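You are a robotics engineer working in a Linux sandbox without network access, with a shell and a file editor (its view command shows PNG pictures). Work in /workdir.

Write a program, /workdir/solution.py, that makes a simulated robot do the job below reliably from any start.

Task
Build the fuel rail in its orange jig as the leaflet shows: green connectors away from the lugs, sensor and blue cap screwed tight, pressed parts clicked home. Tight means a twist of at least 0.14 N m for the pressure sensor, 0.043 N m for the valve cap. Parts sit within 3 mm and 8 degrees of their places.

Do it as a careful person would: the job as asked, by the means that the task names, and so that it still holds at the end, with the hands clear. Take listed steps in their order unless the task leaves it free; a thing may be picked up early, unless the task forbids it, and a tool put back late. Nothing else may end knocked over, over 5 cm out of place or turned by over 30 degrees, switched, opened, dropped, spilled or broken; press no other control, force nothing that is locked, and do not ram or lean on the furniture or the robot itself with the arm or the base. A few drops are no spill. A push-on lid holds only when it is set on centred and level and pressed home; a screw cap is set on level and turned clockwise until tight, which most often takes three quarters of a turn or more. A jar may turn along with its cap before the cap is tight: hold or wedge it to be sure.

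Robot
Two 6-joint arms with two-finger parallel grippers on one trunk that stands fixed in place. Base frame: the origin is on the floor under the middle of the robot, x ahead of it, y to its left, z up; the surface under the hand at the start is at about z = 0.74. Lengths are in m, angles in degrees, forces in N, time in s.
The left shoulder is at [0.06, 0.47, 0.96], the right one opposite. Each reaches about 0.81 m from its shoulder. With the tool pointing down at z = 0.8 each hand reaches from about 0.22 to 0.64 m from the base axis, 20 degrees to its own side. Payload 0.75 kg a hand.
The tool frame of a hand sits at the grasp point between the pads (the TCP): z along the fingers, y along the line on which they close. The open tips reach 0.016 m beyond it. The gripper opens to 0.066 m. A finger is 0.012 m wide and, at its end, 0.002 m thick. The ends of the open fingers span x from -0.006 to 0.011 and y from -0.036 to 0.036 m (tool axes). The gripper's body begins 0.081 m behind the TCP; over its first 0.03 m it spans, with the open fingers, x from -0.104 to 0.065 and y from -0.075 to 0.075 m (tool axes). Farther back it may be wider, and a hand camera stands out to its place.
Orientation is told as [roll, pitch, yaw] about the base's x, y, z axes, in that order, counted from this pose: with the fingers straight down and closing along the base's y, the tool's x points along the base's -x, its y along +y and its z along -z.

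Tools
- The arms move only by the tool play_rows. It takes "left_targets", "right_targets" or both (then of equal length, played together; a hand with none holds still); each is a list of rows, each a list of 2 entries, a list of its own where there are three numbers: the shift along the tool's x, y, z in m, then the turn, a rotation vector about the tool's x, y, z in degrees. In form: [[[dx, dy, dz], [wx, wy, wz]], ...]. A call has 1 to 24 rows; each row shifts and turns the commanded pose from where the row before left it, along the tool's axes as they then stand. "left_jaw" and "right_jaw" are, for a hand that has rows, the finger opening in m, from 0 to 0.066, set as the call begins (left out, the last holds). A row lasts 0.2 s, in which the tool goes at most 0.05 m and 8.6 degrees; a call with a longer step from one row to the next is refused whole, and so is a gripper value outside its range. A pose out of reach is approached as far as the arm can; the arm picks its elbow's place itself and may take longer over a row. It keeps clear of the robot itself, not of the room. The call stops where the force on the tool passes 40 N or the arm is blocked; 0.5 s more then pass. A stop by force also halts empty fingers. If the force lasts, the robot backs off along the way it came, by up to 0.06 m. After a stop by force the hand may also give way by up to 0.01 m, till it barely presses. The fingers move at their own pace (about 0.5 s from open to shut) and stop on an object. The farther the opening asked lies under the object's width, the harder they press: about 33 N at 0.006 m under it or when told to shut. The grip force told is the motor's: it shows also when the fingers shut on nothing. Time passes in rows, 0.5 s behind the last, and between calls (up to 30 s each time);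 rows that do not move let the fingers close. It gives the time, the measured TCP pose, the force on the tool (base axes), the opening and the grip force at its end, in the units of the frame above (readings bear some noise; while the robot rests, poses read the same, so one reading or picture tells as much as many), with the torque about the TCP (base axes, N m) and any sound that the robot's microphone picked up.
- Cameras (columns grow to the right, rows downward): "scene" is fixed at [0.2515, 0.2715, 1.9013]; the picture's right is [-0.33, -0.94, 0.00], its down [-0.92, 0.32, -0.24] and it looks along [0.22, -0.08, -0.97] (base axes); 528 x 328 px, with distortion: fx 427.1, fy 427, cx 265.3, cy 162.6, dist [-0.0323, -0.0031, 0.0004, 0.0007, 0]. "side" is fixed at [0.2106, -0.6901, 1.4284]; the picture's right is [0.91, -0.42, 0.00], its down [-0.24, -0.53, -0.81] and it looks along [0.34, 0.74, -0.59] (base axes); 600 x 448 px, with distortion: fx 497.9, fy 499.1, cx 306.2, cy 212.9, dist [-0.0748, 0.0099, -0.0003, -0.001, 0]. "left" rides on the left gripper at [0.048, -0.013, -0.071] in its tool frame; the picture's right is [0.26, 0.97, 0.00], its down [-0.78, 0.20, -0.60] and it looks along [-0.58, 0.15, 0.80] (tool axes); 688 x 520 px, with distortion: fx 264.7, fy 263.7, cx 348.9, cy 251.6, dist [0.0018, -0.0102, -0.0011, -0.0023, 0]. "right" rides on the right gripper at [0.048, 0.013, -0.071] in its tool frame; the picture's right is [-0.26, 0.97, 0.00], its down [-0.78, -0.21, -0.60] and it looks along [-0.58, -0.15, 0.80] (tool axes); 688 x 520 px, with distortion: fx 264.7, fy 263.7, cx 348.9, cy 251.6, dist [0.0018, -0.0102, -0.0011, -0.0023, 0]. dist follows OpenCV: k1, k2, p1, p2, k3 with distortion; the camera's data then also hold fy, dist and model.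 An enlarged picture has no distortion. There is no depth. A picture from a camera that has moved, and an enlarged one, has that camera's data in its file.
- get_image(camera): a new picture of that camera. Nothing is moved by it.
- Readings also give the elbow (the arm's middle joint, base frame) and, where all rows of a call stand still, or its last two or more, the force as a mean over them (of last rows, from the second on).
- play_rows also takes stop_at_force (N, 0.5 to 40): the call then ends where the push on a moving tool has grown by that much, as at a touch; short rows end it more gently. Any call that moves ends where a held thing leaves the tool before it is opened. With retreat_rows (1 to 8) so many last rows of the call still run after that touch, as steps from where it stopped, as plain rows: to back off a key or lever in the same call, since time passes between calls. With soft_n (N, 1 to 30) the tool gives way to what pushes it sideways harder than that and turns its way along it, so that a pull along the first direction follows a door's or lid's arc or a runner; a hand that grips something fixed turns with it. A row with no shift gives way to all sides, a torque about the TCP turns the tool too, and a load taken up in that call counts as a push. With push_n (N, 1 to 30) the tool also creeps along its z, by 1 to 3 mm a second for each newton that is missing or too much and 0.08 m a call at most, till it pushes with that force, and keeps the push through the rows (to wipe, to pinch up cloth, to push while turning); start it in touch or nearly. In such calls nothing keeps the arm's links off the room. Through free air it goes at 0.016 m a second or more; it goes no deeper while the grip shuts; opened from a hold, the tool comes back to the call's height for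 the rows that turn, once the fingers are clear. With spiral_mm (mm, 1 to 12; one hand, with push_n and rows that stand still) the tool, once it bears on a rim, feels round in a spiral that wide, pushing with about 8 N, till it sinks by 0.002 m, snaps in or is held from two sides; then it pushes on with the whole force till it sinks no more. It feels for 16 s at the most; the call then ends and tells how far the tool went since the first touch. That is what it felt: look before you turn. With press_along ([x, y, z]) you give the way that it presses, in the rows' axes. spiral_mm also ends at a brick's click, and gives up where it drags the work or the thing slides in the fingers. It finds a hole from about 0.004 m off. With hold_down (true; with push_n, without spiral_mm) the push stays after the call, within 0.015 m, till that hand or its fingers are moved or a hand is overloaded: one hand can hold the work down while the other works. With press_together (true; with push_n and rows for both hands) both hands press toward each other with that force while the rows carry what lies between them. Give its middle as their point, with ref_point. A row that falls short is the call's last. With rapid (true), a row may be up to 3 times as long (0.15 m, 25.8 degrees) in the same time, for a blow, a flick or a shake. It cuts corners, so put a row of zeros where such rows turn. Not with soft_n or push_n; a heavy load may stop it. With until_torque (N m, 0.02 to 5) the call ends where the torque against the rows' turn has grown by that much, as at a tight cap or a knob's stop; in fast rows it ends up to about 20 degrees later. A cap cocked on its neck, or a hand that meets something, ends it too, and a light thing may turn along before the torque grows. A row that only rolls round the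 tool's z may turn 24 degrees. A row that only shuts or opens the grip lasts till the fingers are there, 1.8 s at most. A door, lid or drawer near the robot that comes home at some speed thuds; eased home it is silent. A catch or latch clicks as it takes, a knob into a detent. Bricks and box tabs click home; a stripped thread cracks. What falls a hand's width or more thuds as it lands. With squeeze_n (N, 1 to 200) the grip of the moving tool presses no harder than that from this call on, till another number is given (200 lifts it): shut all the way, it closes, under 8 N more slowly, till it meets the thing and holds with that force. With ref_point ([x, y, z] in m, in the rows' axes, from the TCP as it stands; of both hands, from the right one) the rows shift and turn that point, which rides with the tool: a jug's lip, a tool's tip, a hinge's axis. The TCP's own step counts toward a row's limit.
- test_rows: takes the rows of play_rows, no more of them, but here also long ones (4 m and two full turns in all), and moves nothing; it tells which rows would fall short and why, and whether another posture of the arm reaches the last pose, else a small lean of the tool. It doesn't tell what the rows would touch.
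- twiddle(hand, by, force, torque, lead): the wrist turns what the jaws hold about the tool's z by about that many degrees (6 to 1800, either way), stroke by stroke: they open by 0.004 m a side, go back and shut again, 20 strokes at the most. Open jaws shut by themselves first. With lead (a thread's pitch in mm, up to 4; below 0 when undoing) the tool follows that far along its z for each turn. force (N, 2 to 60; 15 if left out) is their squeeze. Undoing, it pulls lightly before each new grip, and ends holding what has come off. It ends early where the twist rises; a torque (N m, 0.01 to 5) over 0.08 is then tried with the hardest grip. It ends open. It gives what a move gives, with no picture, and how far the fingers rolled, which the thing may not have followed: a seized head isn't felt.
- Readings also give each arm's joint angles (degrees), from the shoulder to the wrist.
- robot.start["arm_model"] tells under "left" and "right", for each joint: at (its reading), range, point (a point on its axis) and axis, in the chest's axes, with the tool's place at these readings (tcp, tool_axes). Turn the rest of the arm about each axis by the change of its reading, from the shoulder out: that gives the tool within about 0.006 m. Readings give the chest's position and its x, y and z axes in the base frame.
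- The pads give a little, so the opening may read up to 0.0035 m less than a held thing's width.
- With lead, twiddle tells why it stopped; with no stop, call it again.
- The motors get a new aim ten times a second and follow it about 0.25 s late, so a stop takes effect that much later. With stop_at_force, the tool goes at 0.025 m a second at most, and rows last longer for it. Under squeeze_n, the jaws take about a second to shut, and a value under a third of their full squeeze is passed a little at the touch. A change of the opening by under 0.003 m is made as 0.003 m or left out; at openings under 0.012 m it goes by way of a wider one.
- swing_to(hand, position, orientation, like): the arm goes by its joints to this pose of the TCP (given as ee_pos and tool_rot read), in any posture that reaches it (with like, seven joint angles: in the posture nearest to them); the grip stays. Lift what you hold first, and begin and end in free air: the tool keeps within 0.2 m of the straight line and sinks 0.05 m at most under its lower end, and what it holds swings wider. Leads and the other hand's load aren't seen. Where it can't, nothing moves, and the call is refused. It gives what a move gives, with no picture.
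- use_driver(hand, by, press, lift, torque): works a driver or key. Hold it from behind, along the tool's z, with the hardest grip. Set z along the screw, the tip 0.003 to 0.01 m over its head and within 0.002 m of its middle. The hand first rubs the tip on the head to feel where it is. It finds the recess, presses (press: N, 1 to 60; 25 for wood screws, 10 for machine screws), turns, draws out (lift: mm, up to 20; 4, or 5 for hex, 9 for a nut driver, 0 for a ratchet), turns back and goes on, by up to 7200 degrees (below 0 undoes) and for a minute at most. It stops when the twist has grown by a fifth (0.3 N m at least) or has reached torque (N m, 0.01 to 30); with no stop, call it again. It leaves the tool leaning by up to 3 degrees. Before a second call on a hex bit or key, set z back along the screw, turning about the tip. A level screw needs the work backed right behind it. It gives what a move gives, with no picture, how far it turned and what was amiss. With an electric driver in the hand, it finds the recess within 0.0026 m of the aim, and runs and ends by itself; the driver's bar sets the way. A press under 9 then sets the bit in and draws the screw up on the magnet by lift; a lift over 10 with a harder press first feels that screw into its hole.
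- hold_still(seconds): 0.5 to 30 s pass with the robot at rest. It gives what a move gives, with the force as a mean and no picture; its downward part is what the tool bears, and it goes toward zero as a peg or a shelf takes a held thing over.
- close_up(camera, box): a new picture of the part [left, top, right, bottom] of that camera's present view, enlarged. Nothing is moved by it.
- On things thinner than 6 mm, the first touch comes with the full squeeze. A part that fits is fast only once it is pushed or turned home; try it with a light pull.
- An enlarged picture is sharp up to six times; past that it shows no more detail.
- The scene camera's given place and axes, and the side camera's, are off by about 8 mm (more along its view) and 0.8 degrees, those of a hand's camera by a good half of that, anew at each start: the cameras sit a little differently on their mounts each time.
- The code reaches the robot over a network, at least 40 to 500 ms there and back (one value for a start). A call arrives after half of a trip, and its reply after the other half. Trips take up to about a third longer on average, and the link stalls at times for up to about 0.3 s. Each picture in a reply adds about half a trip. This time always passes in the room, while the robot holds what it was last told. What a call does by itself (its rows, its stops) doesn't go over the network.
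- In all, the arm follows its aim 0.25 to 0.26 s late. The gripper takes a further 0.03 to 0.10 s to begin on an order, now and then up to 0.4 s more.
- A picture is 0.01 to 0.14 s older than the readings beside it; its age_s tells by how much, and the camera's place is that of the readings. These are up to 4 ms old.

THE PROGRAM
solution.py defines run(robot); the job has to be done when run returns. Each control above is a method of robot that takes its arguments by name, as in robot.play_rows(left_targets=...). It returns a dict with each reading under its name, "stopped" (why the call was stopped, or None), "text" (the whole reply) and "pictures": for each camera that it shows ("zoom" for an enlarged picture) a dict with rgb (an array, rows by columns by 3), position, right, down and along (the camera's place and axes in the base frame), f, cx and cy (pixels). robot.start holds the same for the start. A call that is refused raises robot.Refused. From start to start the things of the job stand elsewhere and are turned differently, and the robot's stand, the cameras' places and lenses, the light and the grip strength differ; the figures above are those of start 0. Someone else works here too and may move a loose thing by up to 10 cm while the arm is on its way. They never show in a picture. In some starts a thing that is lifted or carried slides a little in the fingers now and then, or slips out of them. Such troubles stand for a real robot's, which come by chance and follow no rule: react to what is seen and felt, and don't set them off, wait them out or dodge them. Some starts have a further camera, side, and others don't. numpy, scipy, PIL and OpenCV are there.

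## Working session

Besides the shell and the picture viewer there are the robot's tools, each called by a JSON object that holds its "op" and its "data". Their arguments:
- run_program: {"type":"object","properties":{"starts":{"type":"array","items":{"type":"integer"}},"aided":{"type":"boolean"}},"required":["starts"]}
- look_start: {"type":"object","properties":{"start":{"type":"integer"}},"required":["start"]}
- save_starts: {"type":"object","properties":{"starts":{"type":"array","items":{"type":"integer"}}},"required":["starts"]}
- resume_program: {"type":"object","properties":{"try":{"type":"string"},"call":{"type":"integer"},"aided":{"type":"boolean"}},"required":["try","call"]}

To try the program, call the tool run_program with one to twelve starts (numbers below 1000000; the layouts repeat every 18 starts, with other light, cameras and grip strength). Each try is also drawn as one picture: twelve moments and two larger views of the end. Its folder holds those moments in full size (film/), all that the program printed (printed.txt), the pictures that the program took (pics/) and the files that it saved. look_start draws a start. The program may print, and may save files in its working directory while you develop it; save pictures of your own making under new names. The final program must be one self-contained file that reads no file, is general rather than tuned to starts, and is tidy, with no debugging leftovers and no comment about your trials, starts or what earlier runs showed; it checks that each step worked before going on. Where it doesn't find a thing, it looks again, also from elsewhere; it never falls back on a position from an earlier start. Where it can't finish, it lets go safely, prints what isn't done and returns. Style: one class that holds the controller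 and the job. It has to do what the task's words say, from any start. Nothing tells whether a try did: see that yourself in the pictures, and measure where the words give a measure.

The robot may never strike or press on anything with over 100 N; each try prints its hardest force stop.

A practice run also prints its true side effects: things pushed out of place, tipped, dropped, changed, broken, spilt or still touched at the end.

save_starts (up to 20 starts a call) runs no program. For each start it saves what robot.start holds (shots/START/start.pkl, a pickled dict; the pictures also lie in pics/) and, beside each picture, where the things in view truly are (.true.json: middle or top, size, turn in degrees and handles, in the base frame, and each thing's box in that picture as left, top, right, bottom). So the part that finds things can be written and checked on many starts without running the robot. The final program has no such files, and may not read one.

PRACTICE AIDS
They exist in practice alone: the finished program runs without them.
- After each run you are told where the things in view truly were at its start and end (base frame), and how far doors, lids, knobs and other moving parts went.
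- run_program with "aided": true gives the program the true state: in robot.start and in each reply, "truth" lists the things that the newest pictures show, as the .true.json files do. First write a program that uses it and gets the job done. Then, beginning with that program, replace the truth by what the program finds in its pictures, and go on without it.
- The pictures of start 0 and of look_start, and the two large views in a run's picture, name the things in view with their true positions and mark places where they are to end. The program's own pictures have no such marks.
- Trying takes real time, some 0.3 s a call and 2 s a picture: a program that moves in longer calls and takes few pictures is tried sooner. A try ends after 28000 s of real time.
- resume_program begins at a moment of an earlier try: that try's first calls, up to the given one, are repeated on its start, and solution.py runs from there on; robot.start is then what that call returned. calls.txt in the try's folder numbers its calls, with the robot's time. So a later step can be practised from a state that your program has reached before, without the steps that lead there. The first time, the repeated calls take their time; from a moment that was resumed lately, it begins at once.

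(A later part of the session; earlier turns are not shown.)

```bash
cd /workdir; cat src/a_base.py src/b_shapes.py
```

```text
"""Builds the fuel rail in its jig.

The hand cameras do all the seeing: drawings of the parts are fitted to the edges in their pictures.
The jig serves as the gauge that both arms are calibrated against, and as the frame of the work:
x runs along the rail to the inlet, y towards the lugs, z up from the table.
Lengths are in mm, angles in radians unless named as degrees; a pose is a 4 x 4 matrix.
"""
from functools import cache
from itertools import product
from types import SimpleNamespace as Record

import cv2
import numpy as np
from scipy.spatial import ConvexHull
from scipy.spatial.transform import Rotation

DEG = np.pi / 180


# ---------------------------------------------------------------- poses

def unit(v):
    return v / np.maximum(np.linalg.norm(v, axis=-1, keepdims=True), 1e-12)


def shift(x=0.0, y=0.0, z=0.0):
    """A pure translation, or a stack of them."""
    offset = np.stack(np.broadcast_arrays(x, y, z), -1)
    pose = np.broadcast_to(np.eye(4), offset.shape[:-1] + (4, 4)).copy()
    pose[..., :3, 3] = offset
    return pose


def turn(axis, angle):
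    """A rotation about axis 'x', 'y' or 'z', or a stack of them."""
    i, j = {'x': (1, 2), 'y': (2, 0), 'z': (0, 1)}[axis]
    pose = np.broadcast_to(np.eye(4), np.shape(angle) + (4, 4)).copy()
    pose[..., i, i] = pose[..., j, j] = np.cos(angle)
    pose[..., j, i] = np.sin(angle)
    pose[..., i, j] = -pose[..., j, i]
    return pose


def frame(rotation, position):
    pose = np.eye(4)
    pose[:3, :3], pose[:3, 3] = rotation, position
    return pose


def inverse(pose):
    return np.linalg.inv(pose)


def nudge(step):
    """The pose that a shift and a rotation vector (six numbers) stand for."""
    return frame(Rotation.from_rotvec(step[3:]).as_matrix(), step[:3])


def difference(a, b):
    """The shift and rotation vector that lead from pose a to pose b, in the axes of a."""
    step = inverse(a) @ b
    return np.r_[step[:3, 3], Rotation.from_matrix(step[:3, :3]).as_rotvec()]


def carried(pose, points):
    return np.asarray(points) @ pose[:3, :3].T + pose[:3, 3]


def adjoint(pose):
    """Takes a small motion given in the frame `pose` to the frame that `pose` is given in."""
    rotation = pose[:3, :3]
    return np.block([[rotation, np.cross(pose[:3, 3], rotation.T).T], [np.zeros((3, 3)), rotation]])


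def scatter(lengths, degrees):
    """The covariance of a pose with these standard deviations along and about its axes."""
    return np.diag(np.r_[np.broadcast_to(lengths, 3), np.broadcast_to(degrees, 3) * DEG] ** 2)


def slant(pose):
    """The angle between the z axis of a pose and the vertical."""
    return np.arccos(np.clip(pose[..., 2, 2], -1, 1))


SPINS = turn('z', np.arange(24) * 15 * DEG)


# ---------------------------------------------------------------- the arm

SIDES = {'left': -1.0, 'right': 1.0}
TABLE_HEIGHT = 740.0
UPPER_ARM, FOREARM, HAND = np.array([60.0, 0.0, 300.0]), 300.0, 199.7
CRANK = np.arctan2(UPPER_ARM[0], UPPER_ARM[2])
LEAST_BEND = 26 * DEG
JOINT_LIMITS = np.array([[-150, -60, 33, -150, 12, -168], [150, 67, 150, 150, 122, 168]]) * DEG
JOINT_STIFFNESS = np.array([150, 260, 380, 58, 130, 10]) * 1000.0
SHOULDER_LIFTS = 8.9
FINGERS_DOWN = np.diag([-1.0, 1.0, -1.0])


def links(side, q):
    """The frames of the six joints and of the tool, seen from the shoulder."""
    waist = turn('z', side * q[0])
    shoulder = waist @ turn('y', q[1])
    elbow = shoulder @ shift(*UPPER_ARM) @ turn('y', q[2])
    forearm = elbow @ shift(z=FOREARM) @ turn('z', side * q[3])
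    wrist = forearm @ turn('y', q[4])
    flange = wrist @ turn('z', side * q[5])
    return np.array([waist, shoulder, elbow, forearm, wrist, flange, flange @ shift(z=HAND)])


def joint_axes(side, frames):
    return frames[np.arange(6), :3, [2, 1, 1, 2, 1, 2]] * np.array([side, 1, 1, side, 1, side])[:, None]


def jacobian(side, frames, point):
    """How a point that rides with the tool moves and turns with each joint."""
    axes = joint_axes(side, frames)
    return np.vstack([np.cross(axes, point - frames[:6, :3, 3]).T, axes.T])


def weight_torques(side, q):
    """The torque, in N m, that the arm's own weight puts on each joint."""
    frames = links(side, q)
    axes, torques = joint_axes(side, frames), np.zeros(6)
    for link, mass, centre in ((1, 0.8, (42, 0, 210)), (2, 0.7, (0, 0, 150)), (5, 0.6, (-15, 0, 80))):
        levers = carried(frames[link], centre) - frames[:link + 1, :3, 3]
        torques[:link + 1] += (axes[:link + 1] * np.cross(levers, [0, 0, -0.00981 * mass])).sum(1)
    return torques


def shoulder_load(q, weight):
    """The torque, in N m, on the shoulder from the arm's own weight and from one in the hand."""
    _, shoulder, elbow, forearm, wrist, _ = np.moveaxis(q, -1, 0)
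    dip = shoulder + elbow
    hand = np.cos(wrist) * np.sin(dip) + np.sin(wrist) * np.cos(forearm) * np.cos(dip)
    return ((5.58 + 0.306 * weight) * np.sin(shoulder + CRANK) + (2.8 + 0.3 * weight) * np.sin(dip) +
            (0.47 + 0.21 * weight) * hand)


def joints_for(side, poses):
    """Joint angles for tool poses seen from the shoulder, and whether the arm is long enough."""
    wrist = poses[..., :3, 3] - HAND * poses[..., :3, 2]
    radius, upper = np.hypot(wrist[..., 0], wrist[..., 1]), np.linalg.norm(UPPER_ARM)
    cosine = (radius ** 2 + wrist[..., 2] ** 2 - upper ** 2 - FOREARM ** 2) / (2 * upper * FOREARM)
    bend = np.arccos(np.clip(cosine, -1, np.cos(LEAST_BEND)))
    rise = np.arctan2(radius, wrist[..., 2]) - np.arctan2(FOREARM * np.sin(bend), upper + FOREARM * np.cos(bend))
    heading = np.arctan2(wrist[..., 1], wrist[..., 0])
    rest = turn('y', -rise - bend) @ turn('z', -heading) @ poses
    q = [side * heading, rise - CRANK, bend + CRANK, side * np.arctan2(rest[..., 1, 2], rest[..., 0, 2]),
         slant(rest), side * np.arctan2(rest[..., 2, 1], -rest[..., 2, 0])]
    return np.stack(q, -1), cosine <= np.cos(LEAST_BEND)


def strain(q):
    """How near to its limits an arm is; with the elbow stretched, friction also reads as a large force."""
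    _, _, elbow, forearm, wrist, roll = np.moveaxis(q / DEG, -1, 0)
    return (np.maximum(56 - elbow, 0) / 12) ** 2 + (forearm / 100) ** 2 + (roll / 160) ** 6 + \
        (np.maximum(abs(wrist - 68) - 38, 0) / 17) ** 2


# ---------------------------------------------------------------- drawings

METAL, PALE, BLACK, ORANGE, RED, AMBER, YELLOW, BRASS, GREEN, BLUE = range(10)
BACKDROP = -1


def solid(corners, paint, step=3.0, foot=False):
    """A convex piece. Each crease sample holds: point, tangent, and for both faces normal, way in and paint."""
    corners = np.array(corners, float)
    hull = ConvexHull(corners)
    normals, middles = hull.equations[:, :3], corners[hull.simplices].mean(1)
    creases = []
    for a, neighbours in enumerate(hull.neighbors):
        for k, b in enumerate(neighbours):
            start, end = corners[np.delete(hull.simplices[a], k)]
            on_floor = max(start[2], end[2]) < corners[:, 2].min() + 1e-6
            if b < a or normals[a] @ normals[b] > 0.999 or (on_floor and not foot):
                continue
            count, tangent = round(np.linalg.norm(end - start) / step), unit(end - start)
            ways = [unit(way - tangent * (way @ tangent)) for way in middles[[a, b]] - start]
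            creases += [np.r_[start + (i + 0.5) / count * (end - start), tangent, normals[a], normals[b],
                              ways[0], ways[1], paint, paint] for i in range(count)]
    planes = np.unique(hull.equations.round(6), axis=0)
    return Record(creases=creases, bands=[], cones=[], planes=[planes], hulls=[corners])


def turned(profile, x=0.0, y=0.0, step=2.0, opaque=True):
    """A round piece from its profile of (radius, height[, paint from here on]), drawn up the outside."""
    knots = np.array([knot[:2] for knot in profile], float)
    paints = []
    for knot in profile:
        paints.append(knot[2] if len(knot) > 2 else paints[-1])
    ways = unit(np.diff(knots, axis=0))
    creases, bands, cones, hulls = [], [], [], []
    for k in range(1, len(knots) - 1):
        (radius, z), before, after = knots[k], ways[k - 1], ways[k]
        count = max(10, int(2 * np.pi * radius / step))
        for angle in (np.arange(count) + 0.37 * k) * 2 * np.pi / count:
            c, s = np.cos(angle), np.sin(angle)
            flat = np.array([(before[1], -before[0]), (after[1], -after[0]), -before, after])
            creases.append(np.r_[x + radius * c, y + radius * s, z, -s, c, 0,
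                                 (flat[:, [0, 0, 1]] * [c, s, 1]).ravel(), paints[k - 1], paints[k]])
    around = np.arange(12) * np.pi / 6
    for low, high, way, paint in zip(knots, knots[1:], ways, paints):
        count = int(np.linalg.norm(high - low) / step * 1.5 + 0.3) if way[1] > 0.3 else 0
        bands += [np.r_[x, y, low + (i + 0.5) / count * (high - low), way, paint] for i in range(count)]
        cones.append(np.r_[x, y, low, high - low])
        if way[1] > 0.3:
            hulls.append(np.vstack([np.c_[x + r * np.cos(around), y + r * np.sin(around), np.full(12, z)]
                                    for r, z in (low, high)]))
    return Record(creases=creases, bands=bands, cones=cones * opaque, planes=[], hulls=hulls * opaque)


def bulk(corners):
    """A piece that is only in the way; its edges aren't looked for."""
    return Record(creases=[], bands=[], cones=[], planes=[], hulls=[np.array(corners, float)])


def block(x0, x1, y0, y1, z0, z1, chamfer=0.0):
    corners = []
    for x, dx in ((x0, chamfer), (x1, -chamfer)):
        for y, dy in ((y0, chamfer), (y1, -chamfer)):
            corners += [(u, v, z) for u, v in ((x + dx, y), (x, y + dy)) for z in (z0, z1 - chamfer)]
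            corners.append((x + dx, y + dy, z1))
    return np.unique(corners, axis=0)


def plate(x, y, half_x, half_y, radius, z0, z1):
    return [(x + sx * (half_x - radius + radius * np.cos(a)), y + sy * (half_y - radius + radius * np.sin(a)), z)
            for sx in (1, -1) for sy in (1, -1) for a in np.arange(4) * np.pi / 6 for z in (z0, z1)]


def hexagon(x, y, flats, z0, z1, phase=0.0):
    return [(x + flats / 3 ** 0.5 * np.cos(a), y + flats / 3 ** 0.5 * np.sin(a), z)
            for a in np.arange(6) * np.pi / 3 + phase for z in (z0, z1)]


def drawing(*pieces):
    """Pieces joined to one drawing."""
    def stack(name, width):
        return np.array([row for piece in pieces for row in getattr(piece, name)]).reshape(-1, width)

    planes = [group for piece in pieces for group in piece.planes]
    hulls = [hull for piece in pieces for hull in piece.hulls]
    corners = np.vstack(hulls)
    middle = (corners.min(0) + corners.max(0)) / 2
    return Record(creases=stack('creases', 20), bands=stack('bands', 7), cones=stack('cones', 6),
                  planes=np.vstack(planes + [np.zeros((0, 4))]), firsts=np.cumsum([0] + list(map(len, planes)))[:-1],
                  hulls=hulls, corners=corners, skin=np.vstack([corners, stack('creases', 20)[::4, :3]]), middle=middle,
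                  radius=np.linalg.norm(corners - middle, axis=1).max())


def distance_from(hulls, points):
    """About how far points lie outside a set of convex hulls."""
    return np.min([(points @ planes[:, :3].T + planes[:, 3]).max(-1)
                   for planes in (np.unique(ConvexHull(hull).equations.round(4), axis=0) for hull in hulls)], axis=0)


def hidden(shape, points, eye):
    """Which points the drawing hides from the eye."""
    sight, covered = eye - points, np.zeros(len(points), bool)
    if len(shape.planes):
        slope = sight @ shape.planes[:, :3].T
        entering = slope < -1e-9
        crossing = -(points @ shape.planes[:, :3].T + shape.planes[:, 3]) / np.where(abs(slope) < 1e-9, 1e-9, slope)
        enter = np.maximum.reduceat(np.where(entering, crossing, 0), shape.firsts, 1)
        leave = np.minimum.reduceat(np.where(entering, 1, crossing), shape.firsts, 1)
        covered |= (np.maximum(enter, 0) < np.minimum(leave, 1)).any(1)
    if len(shape.cones):
        x, y, r, z, dr, dz = shape.cones.T
        climb = np.where(abs(sight[:, 2:]) < 1e-4, 1e-4, sight[:, 2:])
        t0, dt = (z - points[:, 2:]) / climb, dz / climb
        ax, ay = points[:, :1] + t0 * sight[:, :1] - x, points[:, 1:2] + t0 * sight[:, 1:2] - y
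        bx, by = dt * sight[:, :1], dt * sight[:, 1:2]
        a, b = bx * bx + by * by - dr * dr + 1e-12, ax * bx + ay * by - r * dr
        square = b * b - a * (ax * ax + ay * ay - r * r)
        for sign in (1, -1):
            s = (sign * np.sqrt(np.maximum(square, 0)) - b) / a
            covered |= ((square > 0) & (s >= 0) & (s <= 1) & (t0 + s * dt > 0) & (t0 + s * dt < 1)).any(1)
    return covered


def outline(shape, eye):
    """The edges facing the eye, as rows of point, tangent, way across, outward way, paint before and after."""
    c = shape.creases
    sight = unit(eye - c[:, :3])
    first, second = (c[:, 6:9] * sight).sum(1) > 0.02, (c[:, 9:12] * sight).sum(1) > 0.02
    across = c[:, 15:18] * second[:, None] - c[:, 12:15] * first[:, None]
    across[second & ~first] *= -1
    rows = [np.c_[c[:, :6], across, unit(c[:, 6:9] + c[:, 9:12]), np.where(first, c[:, 18], c[:, 19]),
                  np.where(first & second, c[:, 19], BACKDROP)][first | second]]
    x, y, r, z, dr, dz, paint = shape.bands.T
    grazing = (r - dr / dz * (z - eye[2])) / np.maximum(np.hypot(eye[0] - x, eye[1] - y), 1e-6)
    for sign in (1, -1):
        angle = np.arctan2(eye[1] - y, eye[0] - x) + sign * np.arccos(np.clip(grazing, -1, 1))
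        cos, sin = np.cos(angle), np.sin(angle)
        normal = np.c_[dz * cos, dz * sin, -dr]
        rows.append(np.c_[x + r * cos, y + r * sin, z, dr * cos, dr * sin, dz, normal, normal,
                          paint, np.full(len(x), BACKDROP)][abs(grazing) < 0.97])
    return np.vstack(rows)


# ---------------------------------------------------------------- the things of the job

RAIL_SEAT = shift(z=26.0)
HOLDER_X, HOLDER_Y, HOLDER_TOP = 290.0, 65.0, 20.0
HOLDER_HOLES = [(side * HOLDER_X, HOLDER_Y + (k - 1.5) * 58, radius)
                for side, radii in ((-1, [7.1] * 4), (1, [6.6, 6.2, 5.5, 5.5])) for k, radius in enumerate(radii)]
CUPS = (-139.5, -46.5, 46.5, 139.5)
ORANGE_BLOCKS = [(-18, 18, -22, 22)] + [box for s in (1, -1) for box in (
    (93 * s - 14, 93 * s + 14, -12, 41), (165 * s - 18, 165 * s + 18, -22, 22))]


def fixture_drawing():
    """The jig and the two strips of holes beside it."""
    pieces = [solid(plate(0, 9, 215, 49, 6, 0, 8), PALE, 8)]
    pieces += [solid(block(*box, 8, 26, 2.7), ORANGE, 5, foot=True) for box in ORANGE_BLOCKS]
    for s in (1, -1):
        cheek = ((12.5, 26), (22, 26), (22, 39), (15.5, 39), (12.5, 34.2))
        pieces += [solid([(165 * s + x, side * y, z) for x in (-12, 12) for y, z in cheek], ORANGE, 4)
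                   for side in (1, -1)]
        stop = ((190.5, 8), (200, 8), (200, 39), (193.5, 39), (190.5, 34.2))
        pieces.append(solid([(s * x, y, z) for y in (-14, 14) for x, z in stop], ORANGE, 4, foot=True))
        pieces.append(solid(plate(s * HOLDER_X, HOLDER_Y, 26, 122, 7, 0, 6), PALE, 9))
        pieces.append(solid(plate(s * HOLDER_X, HOLDER_Y, 15, 102.6, 1.5, 6, HOLDER_TOP), PALE, 9))
        pieces += [bulk(hexagon(206.5 * s, 9 + y, 10, 8, 13)) for y in (-40, 40)]
        pieces += [bulk(hexagon(s * HOLDER_X + x, HOLDER_Y + y, 10, 6, 11)) for x in (-17, 17) for y in (-112, 112)]
    pieces += [turned([(r + 1, HOLDER_TOP, PALE), (r, HOLDER_TOP), (r - 0.1, HOLDER_TOP - 1)], x, y, opaque=False)
               for x, y, r in HOLDER_HOLES]
    return drawing(*pieces)


def rail_drawing():
    def boss(x, radius, top, mouth, bore):
        return turned([(radius + 1, 18, METAL), (radius, 18), (radius, top - 0.6), (radius - 0.6, top),
                       (mouth, top), (bore, top - mouth + bore), (bore, 18)], x, step=2.5)

    pieces = [solid(block(-190, 190, -12, 12, 0, 18, 2.8), METAL, 5)]
    pieces += [boss(x, 10.1, 32, 8.5, 6.9) for x in CUPS] + [boss(0, 11, 28, 7.4, 6.1), boss(93, 9.4, 28, 7.2, 5.8)]
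    for x in (-93, 93):
        pieces.append(solid(plate(x, 22, 12, 17, 3, 0, 10), METAL))
        pieces.append(turned([(6.2, 10, METAL), (5.2, 10), (5.1, 9)], x, 25, opaque=False))
    pieces.append(turned([(4, 18, METAL), (4, 41.2), (5.2, 42.4), (4, 43.6), (4, 56.5), (3, 58), (0, 58)], 179))
    pieces.append(solid(hexagon(-93, 0, 13, 18, 27, 30 * DEG), BRASS, foot=True))
    pieces.append(turned([(3.9, 27, BRASS), (3.9, 35.2), (3.1, 36), (0, 36)], -93))
    return drawing(*pieces)


def injector_drawing():
    """O-ring end at the origin, connector towards -y."""
    half = block(-8, 8, -6.05, 6.05, 0, 11.05, 1.85)
    connector = carried(shift(z=34.3) @ turn('x', 114.3 * DEG) @ shift(z=16.5), np.vstack([half, -half]))
    body = [(0, 0, METAL), (5.2, 0), (6.6, 1.8), (6.6, 3.6, BLUE), (6.6, 5.6, METAL), (6.6, 11, BLACK), (8.35, 11),
            (8.35, 45), (7.8, 45, METAL), (7.8, 55), (4.7, 55), (4.7, 77.1), (3.5, 78.3), (0, 78.3)]
    return drawing(turned(body), solid(connector, GREEN, 2, foot=True))


def sensor_drawing():
    top = [(8.5, 20.2, BRASS), (8.5, 21.6), (10.85, 21.6), (10.85, 25.7), (9.05, 27.5), (8.3, 27.5, BLACK), (8.3, 44),
           (7.3, 45), (0, 45)]
    return drawing(turned([(0, 0, BRASS), (4.55, 0), (5.55, 1.9), (5.55, 9.8)]), turned(top),
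                   solid(hexagon(0, 0, 24, 10.7, 19.3) + hexagon(0, 0, 22.2, 9.8, 20.2), BRASS, 2, foot=True))


def cap_drawing(radius, height, bore, paint):
    return drawing(turned([(bore, 3, paint), (bore, 0.4), (radius, 0.4), (radius, height - 1), (radius - 1, height),
                           (0, height)], step=1.5))


FIXTURE = fixture_drawing()
DRAWINGS = {
    'rail': rail_drawing(),
    'injector': injector_drawing(),
    'sensor': sensor_drawing(),
    'ring': drawing(turned([(5.2, 1.5, AMBER), (5.2, 0.5), (10.5, 0.5), (10.5, 9.5), (10, 10), (6.2, 10), (5.2, 9),
                            (5.2, 1.5)], step=1.5)),
    'nozzle cap': cap_drawing(7.4, 18, 5.2, YELLOW),
    'inlet cap': cap_drawing(7.45, 18, 5.0, RED),
    'valve cap': cap_drawing(7.15, 16, 4.6, BLUE),
    'bush': drawing(turned([(0, 0, BLACK), (3.9, 0), (4.9, 1.2), (4.9, 8), (8.9, 8), (8.9, 21.4), (8.2, 22.1),
                            (0, 22.1)], step=1.5)),
    'damper': drawing(turned([(0, 0, METAL), (4.9, 0), (5.5, 1), (5.5, 14), (16, 14), (16, 27), (12, 32), (0, 32)])),
}

# What gives a part away: a paint, where on the part it is, its least area, and the (tilt, spin) degrees it rests in.
ANY_WAY = ((0, 0), (90, 0), (180, 0))
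MARKS = {
    'rail': (BRASS, (-93, 0, 27), 30, ((0, 0),)),
    'injector': (GREEN, (0, -17, 26), 60, ((80, 0), (94, 0), (80, 180), (94, 180))),
    'sensor': (BRASS, (0, 0, 15), 120, ((88, 0), (100, 0), (88, 30), (100, 30), (0, 0), (180, 0))),
    'ring': (AMBER, (0, 0, 6), 90, ((0, 0), (90, 0))),
    'nozzle cap': (YELLOW, (0, 0, 9), 80, ANY_WAY),
    'inlet cap': (RED, (0, 0, 9), 80, ANY_WAY),
    'valve cap': (BLUE, (0, 0, 8), 70, ANY_WAY),
    'bush': (BLACK, (0, 0, 13), 110, ANY_WAY),
    'damper': (METAL, (0, 0, 19), 150, ANY_WAY),
}

# Sections of a finger in the tool frame: z, x from, x to, inner face beyond half the opening, thickness.
FINGER = np.array([(15.8, -1.5, 8.5, 0.1, 1.6), (-24.6, -15.7, 16.4, 3.9, 15.6), (-45, -27, 28, 5, 23),
                   (-66, -31, 31, 5, 23)])
TIP, PAD_X = FINGER[0, 0], 3.5
HAND_BLOCKS = [(-42, 42, -75, 75, -125, -72), (-104, -30, -26, 26, -135, -81), (30, 66, -28, 28, -95, -62),
               (-36, 36, -36, 36, -235, -120)]


def finger_corners(side, opening, sections=FINGER):
    return np.array([(x, side * (opening / 2 + inner + depth), z) for z, x0, x1, inner, thickness in sections
                     for x in (x0, x1) for depth in (0, thickness)])


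def fingertip_drawing(opening):
    """The front part of both fingers, with the window in their inner faces."""
    pieces = []
    for side in (1, -1):
        pieces.append(solid(finger_corners(side, opening, FINGER[:2]), BLACK, 1.0))
        apex = np.array([3.0, side * (opening / 2 + 2.1), -5.7])
        window = []
        for x in (6.8, -6.1):
            way = np.array([x, side * (opening / 2 + 3.85), -24.6]) - apex
            window += [np.r_[apex + t * way, unit(way), 0, -side, 0, 0, -side, 0, -1, 0, 0, 1, 0, 0, BLACK, BLACK]
                       for t in np.linspace(0.05, 0.95, 18)]
        pieces.append(Record(creases=window, bands=[], cones=[], planes=[], hulls=[]))
    return drawing(*pieces)


def skin(x0, x1, y0, y1, z0, z1, step):
    """Points on the faces of a box."""
    grid = np.stack(np.meshgrid(*[np.linspace(a, b, int(np.ceil((b - a) / step)) + 1)
                                  for a, b in ((x0, x1), (y0, y1), (z0, z1))]), -1).reshape(-1, 3)
    return grid[((grid == (x0, y0, z0)) | (grid == (x1, y1, z1))).any(1)]


def finger_skin():
    """Points on the finger at +y of a shut hand."""
    layers = []
    for z in np.r_[np.arange(TIP, -10, -2.5), np.arange(-12, -67, -6)]:
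        x0, x1, inner, thickness = [np.interp(-z, -FINGER[:, 0], column) for column in FINGER.T[1:]]
        layers.append(skin(x0, x1, inner, inner + thickness, z, z, 4 if z > -10 else 8))
    return np.vstack(layers)


FINGER_SKIN = finger_skin()
HAND_SKIN = np.vstack([skin(*box, 16) for box in HAND_BLOCKS])


def fingers(opening):
    return np.vstack([(FINGER_SKIN + [0, opening / 2, 0]) * [1, side, 1] for side in (1, -1)])


def hand_hulls(opening):
    return [block(*box) for box in HAND_BLOCKS] + [finger_corners(side, opening, FINGER[k:k + 2])
                                                   for side in (1, -1) for k in range(len(FINGER) - 1)]


# Where a part may be gripped: the height on its axis, its width there, the end that is held, and the drawback.
TOP, FOOT = 0, 1
HOLDS = {
    'rail': ((26, 22, TOP, 0),),
    'injector': ((50.5, 15.6, TOP, 0), (12.5, 16.7, FOOT, 0), (61, 9.4, TOP, 3)),
    'sensor': ((35, 16.6, TOP, 0), (15, 27.7, FOOT, 0), (2, 11.1, FOOT, 0.5)),
    'ring': ((6.3, 21, TOP, 0),),
    'nozzle cap': ((10, 14.8, TOP, 0), (16, 14.8, TOP, 1), (2, 14.8, FOOT, 1)),
    'inlet cap': ((10, 14.9, TOP, 0), (16, 14.9, TOP, 1), (2, 14.9, FOOT, 1)),
    'valve cap': ((9, 14.3, TOP, 0), (14.5, 14.3, TOP, 1), (1.5, 14.3, FOOT, 1)),
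    'bush': ((16.5, 17.8, TOP, 0), (-0.3, 9.8, FOOT, 0), (5.5, 9.8, FOOT, 0)),
    'damper': ((21, 32, TOP, 0), (3, 11, FOOT, 0)),
}
# How deep in the hand the held spot lies, how much wider than the part the fingers come down, and the drawback.
BITES = ((11.3, 9, 0), (13.8, 5.5, 1))


@cache
def grasps_of(kind):
    """Every way to hold a part that keeps the fingers off the rest of it; the poses are the part's in the tool frame."""
    shape, rows = DRAWINGS[kind], []
    near = [hull for hull in shape.hulls if abs(hull[:, 0]).min() < 40 or np.ptp(hull[:, 0]) > 80]
    leans = np.arange(-50, 51, 5) if kind == 'rail' else np.arange(-170, 181, 10)
    for (height, width, end, drawback), (depth, gap, shallow) in product(HOLDS[kind], BITES):
        points = np.vstack([fingers(width + 2), fingers(width + gap)])
        points = points[points[:, 2] > -30]
        for lean in leans * DEG:
            poses = shift(PAD_X, 0, depth) @ turn('y', lean) @ turn('x', np.pi) @ SPINS @ shift(z=-height)
            tried = poses if kind in ('rail', 'injector') else poses[:1]
            free = distance_from(near, (points - tried[:, None, :3, 3]) @ tried[:, :3, :3]).min(1) > 0.2
            rows += [(pose, width, width + gap, end, lean, drawback + shallow, len(rows))
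                     for pose in poses[np.broadcast_to(free, len(poses))]]
    names = ('poses', 'widths', 'openings', 'ends', 'leans', 'drawbacks', 'families')
    return Record(**dict(zip(names, map(np.array, zip(*rows)))))
```

```bash
cd /workdir; cat src/c_vision.py
```

```text
# ---------------------------------------------------------------- seeing

PAINT_HUES = np.array([0, 0, 0, 40, 29, 60, 83, 75, 174, 238]) * DEG
PAINT_DEPTHS = np.array([1, 1, 1, 0.98, 1.25, 1.16, 1.3, 0.78, 0.75, 0.76])


def project(view, points):
    """Pixels of points that are given in the camera's frame."""
    return points[..., :2] / np.maximum(points[..., 2:], 2.0) * view.focal + view.centre


def rays(view, pixels):
    """The directions in the world that these pixels look along."""
    flat = (np.asarray(pixels) - view.centre) / view.focal
    return np.concatenate([flat, np.ones_like(flat[..., :1])], -1) @ view.pose[:3, :3].T


def on_level(view, pixels, height):
    """Where these pixels' rays meet a level."""
    way, eye = rays(view, pixels), view.pose[:3, 3]
    return eye + way * ((height - eye[2]) / np.minimum(way[..., 2:], -1e-3))


def fill(image, pixels, value):
    corners = cv2.convexHull(np.clip(pixels * 8, -1e6, 1e6).round().astype(np.int32))
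    cv2.fillConvexPoly(image, corners, value, shift=3)


def in_sight(view, points):
    """The pixels of points given in the camera's frame, and whether these are in the picture and past the fingers."""
    pixels = project(view, points)
    whole = np.clip(pixels.round(), 0, np.array(view.masked.shape[::-1]) - 1).astype(int)
    return pixels, (points[..., 2] > 20) & (view.masked[whole[..., 1], whole[..., 0]] == 0)


def tones_of(rgb, grey):
    """Log brightness and two log colour ratios, all zero for the table's grey."""
    logs = cv2.log(cv2.GaussianBlur(rgb.astype(np.float32), (0, 0), 0.8) * np.float32(128 / grey) + 8)
    mix = np.float32([[1 / 3, 1 / 3, 1 / 3, -np.log(136)], [1, -1, 0, 0], [0.5, 0.5, -1, 0]])
    return cv2.transform(logs, mix)


def likeness(tones, paint, width=12 * DEG):
    """How well tones agree with a paint, from 0 to 1."""
    light, a, b = np.moveaxis(tones, -1, 0)
    depth = np.hypot(a, b) + 1e-6
    agreement = (a * np.cos(PAINT_HUES[paint]) + b * np.sin(PAINT_HUES[paint])) / depth
    coloured = np.exp((agreement - 1) / width ** 2) * np.clip(depth / PAINT_DEPTHS[paint] / 0.3 - 1, 0, 1)
    plain = np.clip((0.5 - depth) / 0.2, 0, 1)
    return np.where(paint > BLACK, coloured, np.where(paint == BLACK, plain * np.clip(-light / 0.3 - 0.7, 0, 1), plain))


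def edges(view, shape, pose, blockers=()):
    """The edges of a drawing that the picture can show, where the (drawing, pose) blockers let it."""
    to_camera = inverse(view.pose) @ pose
    eye = inverse(to_camera)[:3, 3]
    rows = outline(shape, eye)
    rows = rows[in_sight(view, carried(to_camera, rows[:, :3]))[1]]
    rows = rows[~hidden(shape, rows[:, :3] + 0.25 * rows[:, 9:12], eye)]
    for other, other_pose in blockers:
        to_other = inverse(other_pose) @ pose
        points, other_eye = carried(to_other, rows[:, :3] + 0.8 * unit(eye - rows[:, :3])), carried(to_other, eye)
        near = np.linalg.norm(np.cross(other.middle - other_eye, unit(points - other_eye)), axis=1) < other.radius
        if near.any():
            near[near] = hidden(other, points[near], other_eye)
            rows = rows[~near]
    return rows


def trace(view, rows, pose):
    """Pixels of edge rows, the way across each, and how fast it moves that way with the drawing's pose."""
    to_camera = inverse(view.pose) @ pose
    rotation, points = to_camera[:3, :3], carried(to_camera, rows[:, :3])
    pixels = project(view, points)
    along = unit(project(view, points + 0.05 * rows[:, 3:6] @ rotation.T) - pixels)
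    across = along[:, ::-1] * [1, -1]
    way = ((project(view, points + 0.05 * rows[:, 6:9] @ rotation.T) - pixels) * across).sum(1)
    across *= np.where(way < 0, -1, 1)[:, None]
    pull = np.c_[across, -(across * points[:, :2]).sum(1) / points[:, 2]] * (view.focal / points[:, 2:]) @ rotation
    return pixels, across, np.c_[pull, np.cross(rows[:, :3], pull)]


def misses(view, rows, pixels, across, width):
    """How far the picture's edge lies from each drawn one, and how sure it is that there is one."""
    steps = np.arange(-int(3 * width) - 5, int(3 * width) + 6)
    profile = 0
    for aside in (-2, 0, 2):
        at = pixels[:, None] + across[:, None] * steps[:, None] + aside * across[:, None, ::-1] * [1, -1]
        profile = profile + cv2.remap(view.tones, at.astype(np.float32), None, cv2.INTER_LINEAR,
                                      borderMode=cv2.BORDER_REPLICATE) / 3
    tints = np.exp(profile[..., :1] * 0.5) * profile * [0, 0.7, 0.7] + np.exp(profile[..., :1] * 0.5) * [2, 0, 0]
    slope = np.linalg.norm(tints[:, 2:] - tints[:, :-2], axis=2)[:, 1:-1] / 2
    before, here, after = slope[:, :-2], slope[:, 1:-1], slope[:, 2:]
    peak = (here >= before) & (here > after)
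    offsets = steps[3:-3] + np.where(peak, 0.5 * (before - after) / np.minimum(before - 2 * here + after, -1e-9), 0)
    inner, outer = rows[:, 12:13].astype(int), rows[:, 13:14].astype(int)
    beyond = np.where(outer == BACKDROP, 1 - 0.8 * (inner > BLACK) * likeness(profile[:, 6:], inner),
                      0.1 + 0.9 * likeness(profile[:, 6:], outer))
    darker = np.where((inner == BLACK) & (outer == BACKDROP) & (profile[:, :-6, 0] > profile[:, 6:, 0]), 0.3, 1)
    strength = peak * here ** 2 / (here ** 2 + 0.018 ** 2) * (0.1 + 0.9 * likeness(profile[:, :-6], inner))
    weights = strength * beyond * darker * np.exp(-0.5 * (offsets / width) ** 2)
    total = weights.sum(1)
    return (weights * offsets).sum(1) / (total + 1e-9), total / (total + 0.15)


def refine(views, shape, pose, doubt, widths=(3, 2, 1.5, 1, 1), blockers=(), expected=None):
    """Moves a drawing onto its edges in the views; `doubt` is the covariance of the expected pose at its middle."""
    expected = pose if expected is None else expected
    to_middle = adjoint(shift(*-shape.middle))
    belief = to_middle.T @ np.linalg.inv(doubt) @ to_middle
    seen, evidence, support = [], np.zeros((6, 6)), [np.zeros(1)]
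    for k, width in enumerate(widths):
        if k % 3 == 0:
            seen = [(view, edges(view, shape, pose, blockers)) for view in views]
            seen = [(view, rows) for view, rows in seen if len(rows) > 5]
        evidence, pull, support = np.zeros((6, 6)), belief @ difference(pose, expected), [np.zeros(1)]
        for view, rows in seen:
            pixels, across, slopes = trace(view, rows, pose)
            offsets, sure = misses(view, rows, pixels, across, width)
            weighted = slopes.T * sure / (2 * width) ** 2
            evidence += weighted @ slopes
            pull += weighted @ offsets
            support.append(sure[rows[:, 12] != rows[:, 13]])
        pose = pose @ nudge(np.linalg.solve(evidence + belief, pull))
    support, stray = np.concatenate(support), difference(pose, expected)
    return Record(pose=pose, score=support.mean(), count=len(support), evidence=evidence,
                  stray=np.sqrt(stray @ belief @ stray))


def edge_distances(tones):
    """For eight directions, each pixel's distance to the nearest edge that is crossed in that direction."""
    gx, gy = cv2.Sobel(tones, -1, 1, 0), cv2.Sobel(tones, -1, 0, 1)
    best = ((gx * gx + gy * gy) * np.float32([1, 0.4, 0.4])).argmax(2)[..., None]
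    gx, gy = np.take_along_axis(gx, best, 2)[..., 0], np.take_along_axis(gy, best, 2)[..., 0]
    lines = cv2.Canny((gx * 1000).astype(np.int16), (gy * 1000).astype(np.int16), 110, 180, L2gradient=True) > 0
    direction = np.arctan2(gy, gx) * 8 / np.pi
    return np.float16([np.minimum(cv2.distanceTransform(np.uint8(~(lines & (abs((direction - k + 4) % 8 - 4) < 0.9))),
                                                        cv2.DIST_L2, 3), 99) for k in range(8)])


def direction_bins(across):
    return np.round(np.arctan2(across[:, 1], across[:, 0]) * 8 / np.pi).astype(int) % 8


def search(view, shape, pose, doubt, rng, blockers=()):
    """Finds a drawing that may lie many pixels off, by breeding the poses whose outline comes nearest to edges."""
    rows = edges(view, shape, pose, blockers)
    rows = rows[rows[:, 12] != rows[:, 13]]
    rows = rows[::max(1, len(rows) // 150)]
    if len(rows) < 20:
        return pose
    if not hasattr(view, 'distances'):
        view.distances = edge_distances(view.tones)
    pixels, across, _ = trace(view, rows, pose)
    root = adjoint(shift(*shape.middle)) @ np.linalg.cholesky(doubt)
    slopes = np.stack([project(view, carried(inverse(view.pose) @ pose @ nudge(1e-3 * step), rows[:, :3])) - pixels
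                       for step in root.T]) * 1e3
    reach = max(np.sqrt((slopes ** 2).sum((0, 2)).mean()), 4.0)
    bins, last = direction_bins(across), np.array(view.masked.shape[::-1]) - 1
    trials = rng.normal(size=(2000, 6))
    for cap in np.geomspace(min(reach, 25), 3, 3 + int(2 * np.log2(reach / 3))):
        at = np.clip(pixels + np.tensordot(trials, slopes, 1) + 0.5, 0, last).astype(int)
        cost = np.minimum(view.distances[bins, at[..., 1], at[..., 0]], cap).mean(1) / cap
        best = trials[np.argsort(cost + 0.002 * (trials ** 2).sum(1))[:40]]
        trials = np.vstack([best, best[rng.integers(0, 20, 500)] +
                            0.6 * rng.multivariate_normal(np.zeros(6), np.cov(best.T), 500)])
    return pose @ nudge(root @ trials[0])


def plan_view(view, image, height, corner, size, cell):
    """A picture redrawn from above as if all of it lay at one height, and which cells it shows."""
    x, y = np.meshgrid(corner[0] + cell * np.arange(size[0]), corner[1] + cell * np.arange(size[1]))
    points = carried(inverse(view.pose), np.stack([x, y, np.full(x.shape, height)], -1))
    pixels, shown = in_sight(view, points)
    return cv2.remap(image, pixels.astype(np.float32), None, cv2.INTER_LINEAR), shown


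def jig_guess(view):
    """The level pose at which the jig's blocks best cover what is orange in the picture, and how well."""
    cell, half = 4.0, 56
    corner = view.pose[:2, 3] - 640
    orange = np.float32(likeness(view.tones, ORANGE, 9 * DEG))
    orange, shown = plan_view(view, orange, 22.0, corner, (320, 320), cell)
    orange = cv2.GaussianBlur(np.float32(orange * shown), (0, 0), 1.5)
    best = Record(score=0.0, pose=None)
    for yaw in np.arange(0, 360, 4) * DEG:
        pattern = np.zeros((2 * half + 1, 2 * half + 1), np.float32)
        for box in ORANGE_BLOCKS + [(190, 200, -14, 14), (-200, -190, -14, 14)]:
            fill(pattern, carried(turn('z', yaw), block(*box, 0, 1))[:, :2] / cell + half, 1.0)
        _, score, _, at = cv2.minMaxLoc(cv2.matchTemplate(orange, pattern / pattern.sum(), cv2.TM_CCORR))
        if score > best.score:
            best = Record(score=score, pose=shift(*(corner + (np.array(at) + half) * cell)) @ turn('z', yaw))
    return best


def silhouette(view, things, lowest=-np.inf):
    """The pixels that (drawing, pose) things cover, leaving out their pieces below some height."""
    covered = np.zeros(view.masked.shape, np.uint8)
    for shape, pose in things:
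        to_camera = inverse(view.pose) @ pose
        for hull in shape.hulls:
            corners = carried(to_camera, hull)
            if hull[:, 2].max() > lowest and corners[:, 2].min() > 5:
                fill(covered, project(view, corners), 1)
    return covered


def square(size):
    return np.ones((size, size), np.uint8)


def patches(view, paint, things, pixel_size):
    """Middles and areas of the patches of a paint that known things don't explain; bare metal shows by its edges."""
    known = silhouette(view, things) | silhouette(view, [(FIXTURE, np.eye(4))], 12) | view.masked
    if paint == METAL:
        known = cv2.dilate(known, square(9))
        for pixel in trace(view, edges(view, FIXTURE, np.eye(4)), np.eye(4))[0]:
            cv2.circle(known, pixel.round().astype(int), int(6 / pixel_size), 1, -1)
        lines, doubled = np.float32((view.distances == 0) & (known == 0)), np.arange(8) * np.pi / 4
        weights = np.float32([np.ones(8), np.cos(doubled), np.sin(doubled)])
        total, cos, sin = [cv2.GaussianBlur(layer, (0, 0), 11 / pixel_size) for layer in np.tensordot(weights, lines, 1)]
        rounded = (total - np.hypot(cos, sin)) / pixel_size
        peaks = (rounded == cv2.dilate(rounded, square(int(30 / pixel_size)))) & (rounded > 0.03)
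        return [(at[::-1], 2000 * rounded[tuple(at)]) for at in np.argwhere(peaks)]
    marked = np.uint8((likeness(view.tones, paint, 9 * DEG) > 0.5) & (cv2.dilate(known, square(3)) == 0))
    marked = cv2.morphologyEx(cv2.morphologyEx(marked, cv2.MORPH_CLOSE, square(3)), cv2.MORPH_OPEN, square(3))
    _, _, stats, middles = cv2.connectedComponentsWithStats(marked)
    return list(zip(middles[1:], stats[1:, cv2.CC_STAT_AREA] * pixel_size ** 2))


def resting_turns(kind):
    """The turns in which a part of this kind may be found."""
    step = min(30.0, 500 / DRAWINGS[kind].radius)
    return [turn('z', yaw * DEG) @ turn('y', tilt * DEG) @ turn('z', spin * DEG) for tilt, spin in MARKS[kind][3]
            for yaw in (np.arange(0, 360, step) if tilt % 180 or kind == 'rail' else [0])]


def slide(view, shape, pose, reach):
    """Shifts a drawing across the picture to where its outline is nearest to edges; gives the misfit too."""
    depth = carried(inverse(view.pose) @ pose, shape.middle)[2]
    rows = edges(view, shape, pose)
    rows = rows[rows[:, 12] != rows[:, 13]]
    rows = rows[::max(1, len(rows) // 100)]
    if len(rows) < 15:
        return 1.0, pose
    pixels, across, _ = trace(view, rows, pose)
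    scale, steps = view.focal / depth, np.arange(-reach, reach + 0.1, 1.0)
    offsets = np.stack(np.meshgrid(steps, steps), -1).reshape(-1, 2)
    at = np.clip(pixels + scale * offsets[:, None] + 0.5, 0, np.array(view.masked.shape[::-1]) - 1).astype(int)
    misfit = np.minimum(view.distances[direction_bins(across), at[..., 1], at[..., 0]] / (2.5 * scale), 1).mean(1)
    middle = carried(pose, shape.middle)
    moved = on_level(view, project(view, carried(inverse(view.pose), middle)) + scale * offsets[misfit.argmin()],
                     middle[2])
    return misfit.min(), shift(*(moved - middle)) @ pose


def agreement(views, shape, pose, blockers):
    """The share of a drawing's outline that the views bear out, and how many whole views of it they amount to."""
    shares, weights = [0.0], [1e-6]
    for view in views:
        rows = edges(view, shape, pose, blockers)
        rows = rows[rows[:, 12] != rows[:, 13]]
        if len(rows) > 10:
            pixels, across, _ = trace(view, rows, pose)
            column, row = pixels.round().astype(int).T
            near = np.clip(2.5 - view.distances[direction_bins(across), row, column], 0, 1)
            shares.append((misses(view, rows, pixels, across, 1.0)[1] * (0.3 + 0.7 * near)).mean())
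            weights.append(showing(view, shape, pose))
    return np.average(shares, weights=weights), sum(weights)


def showing(view, shape, pose):
    """How much of a drawing is in a view."""
    return in_sight(view, carried(inverse(view.pose) @ pose, shape.corners))[1].mean()
```

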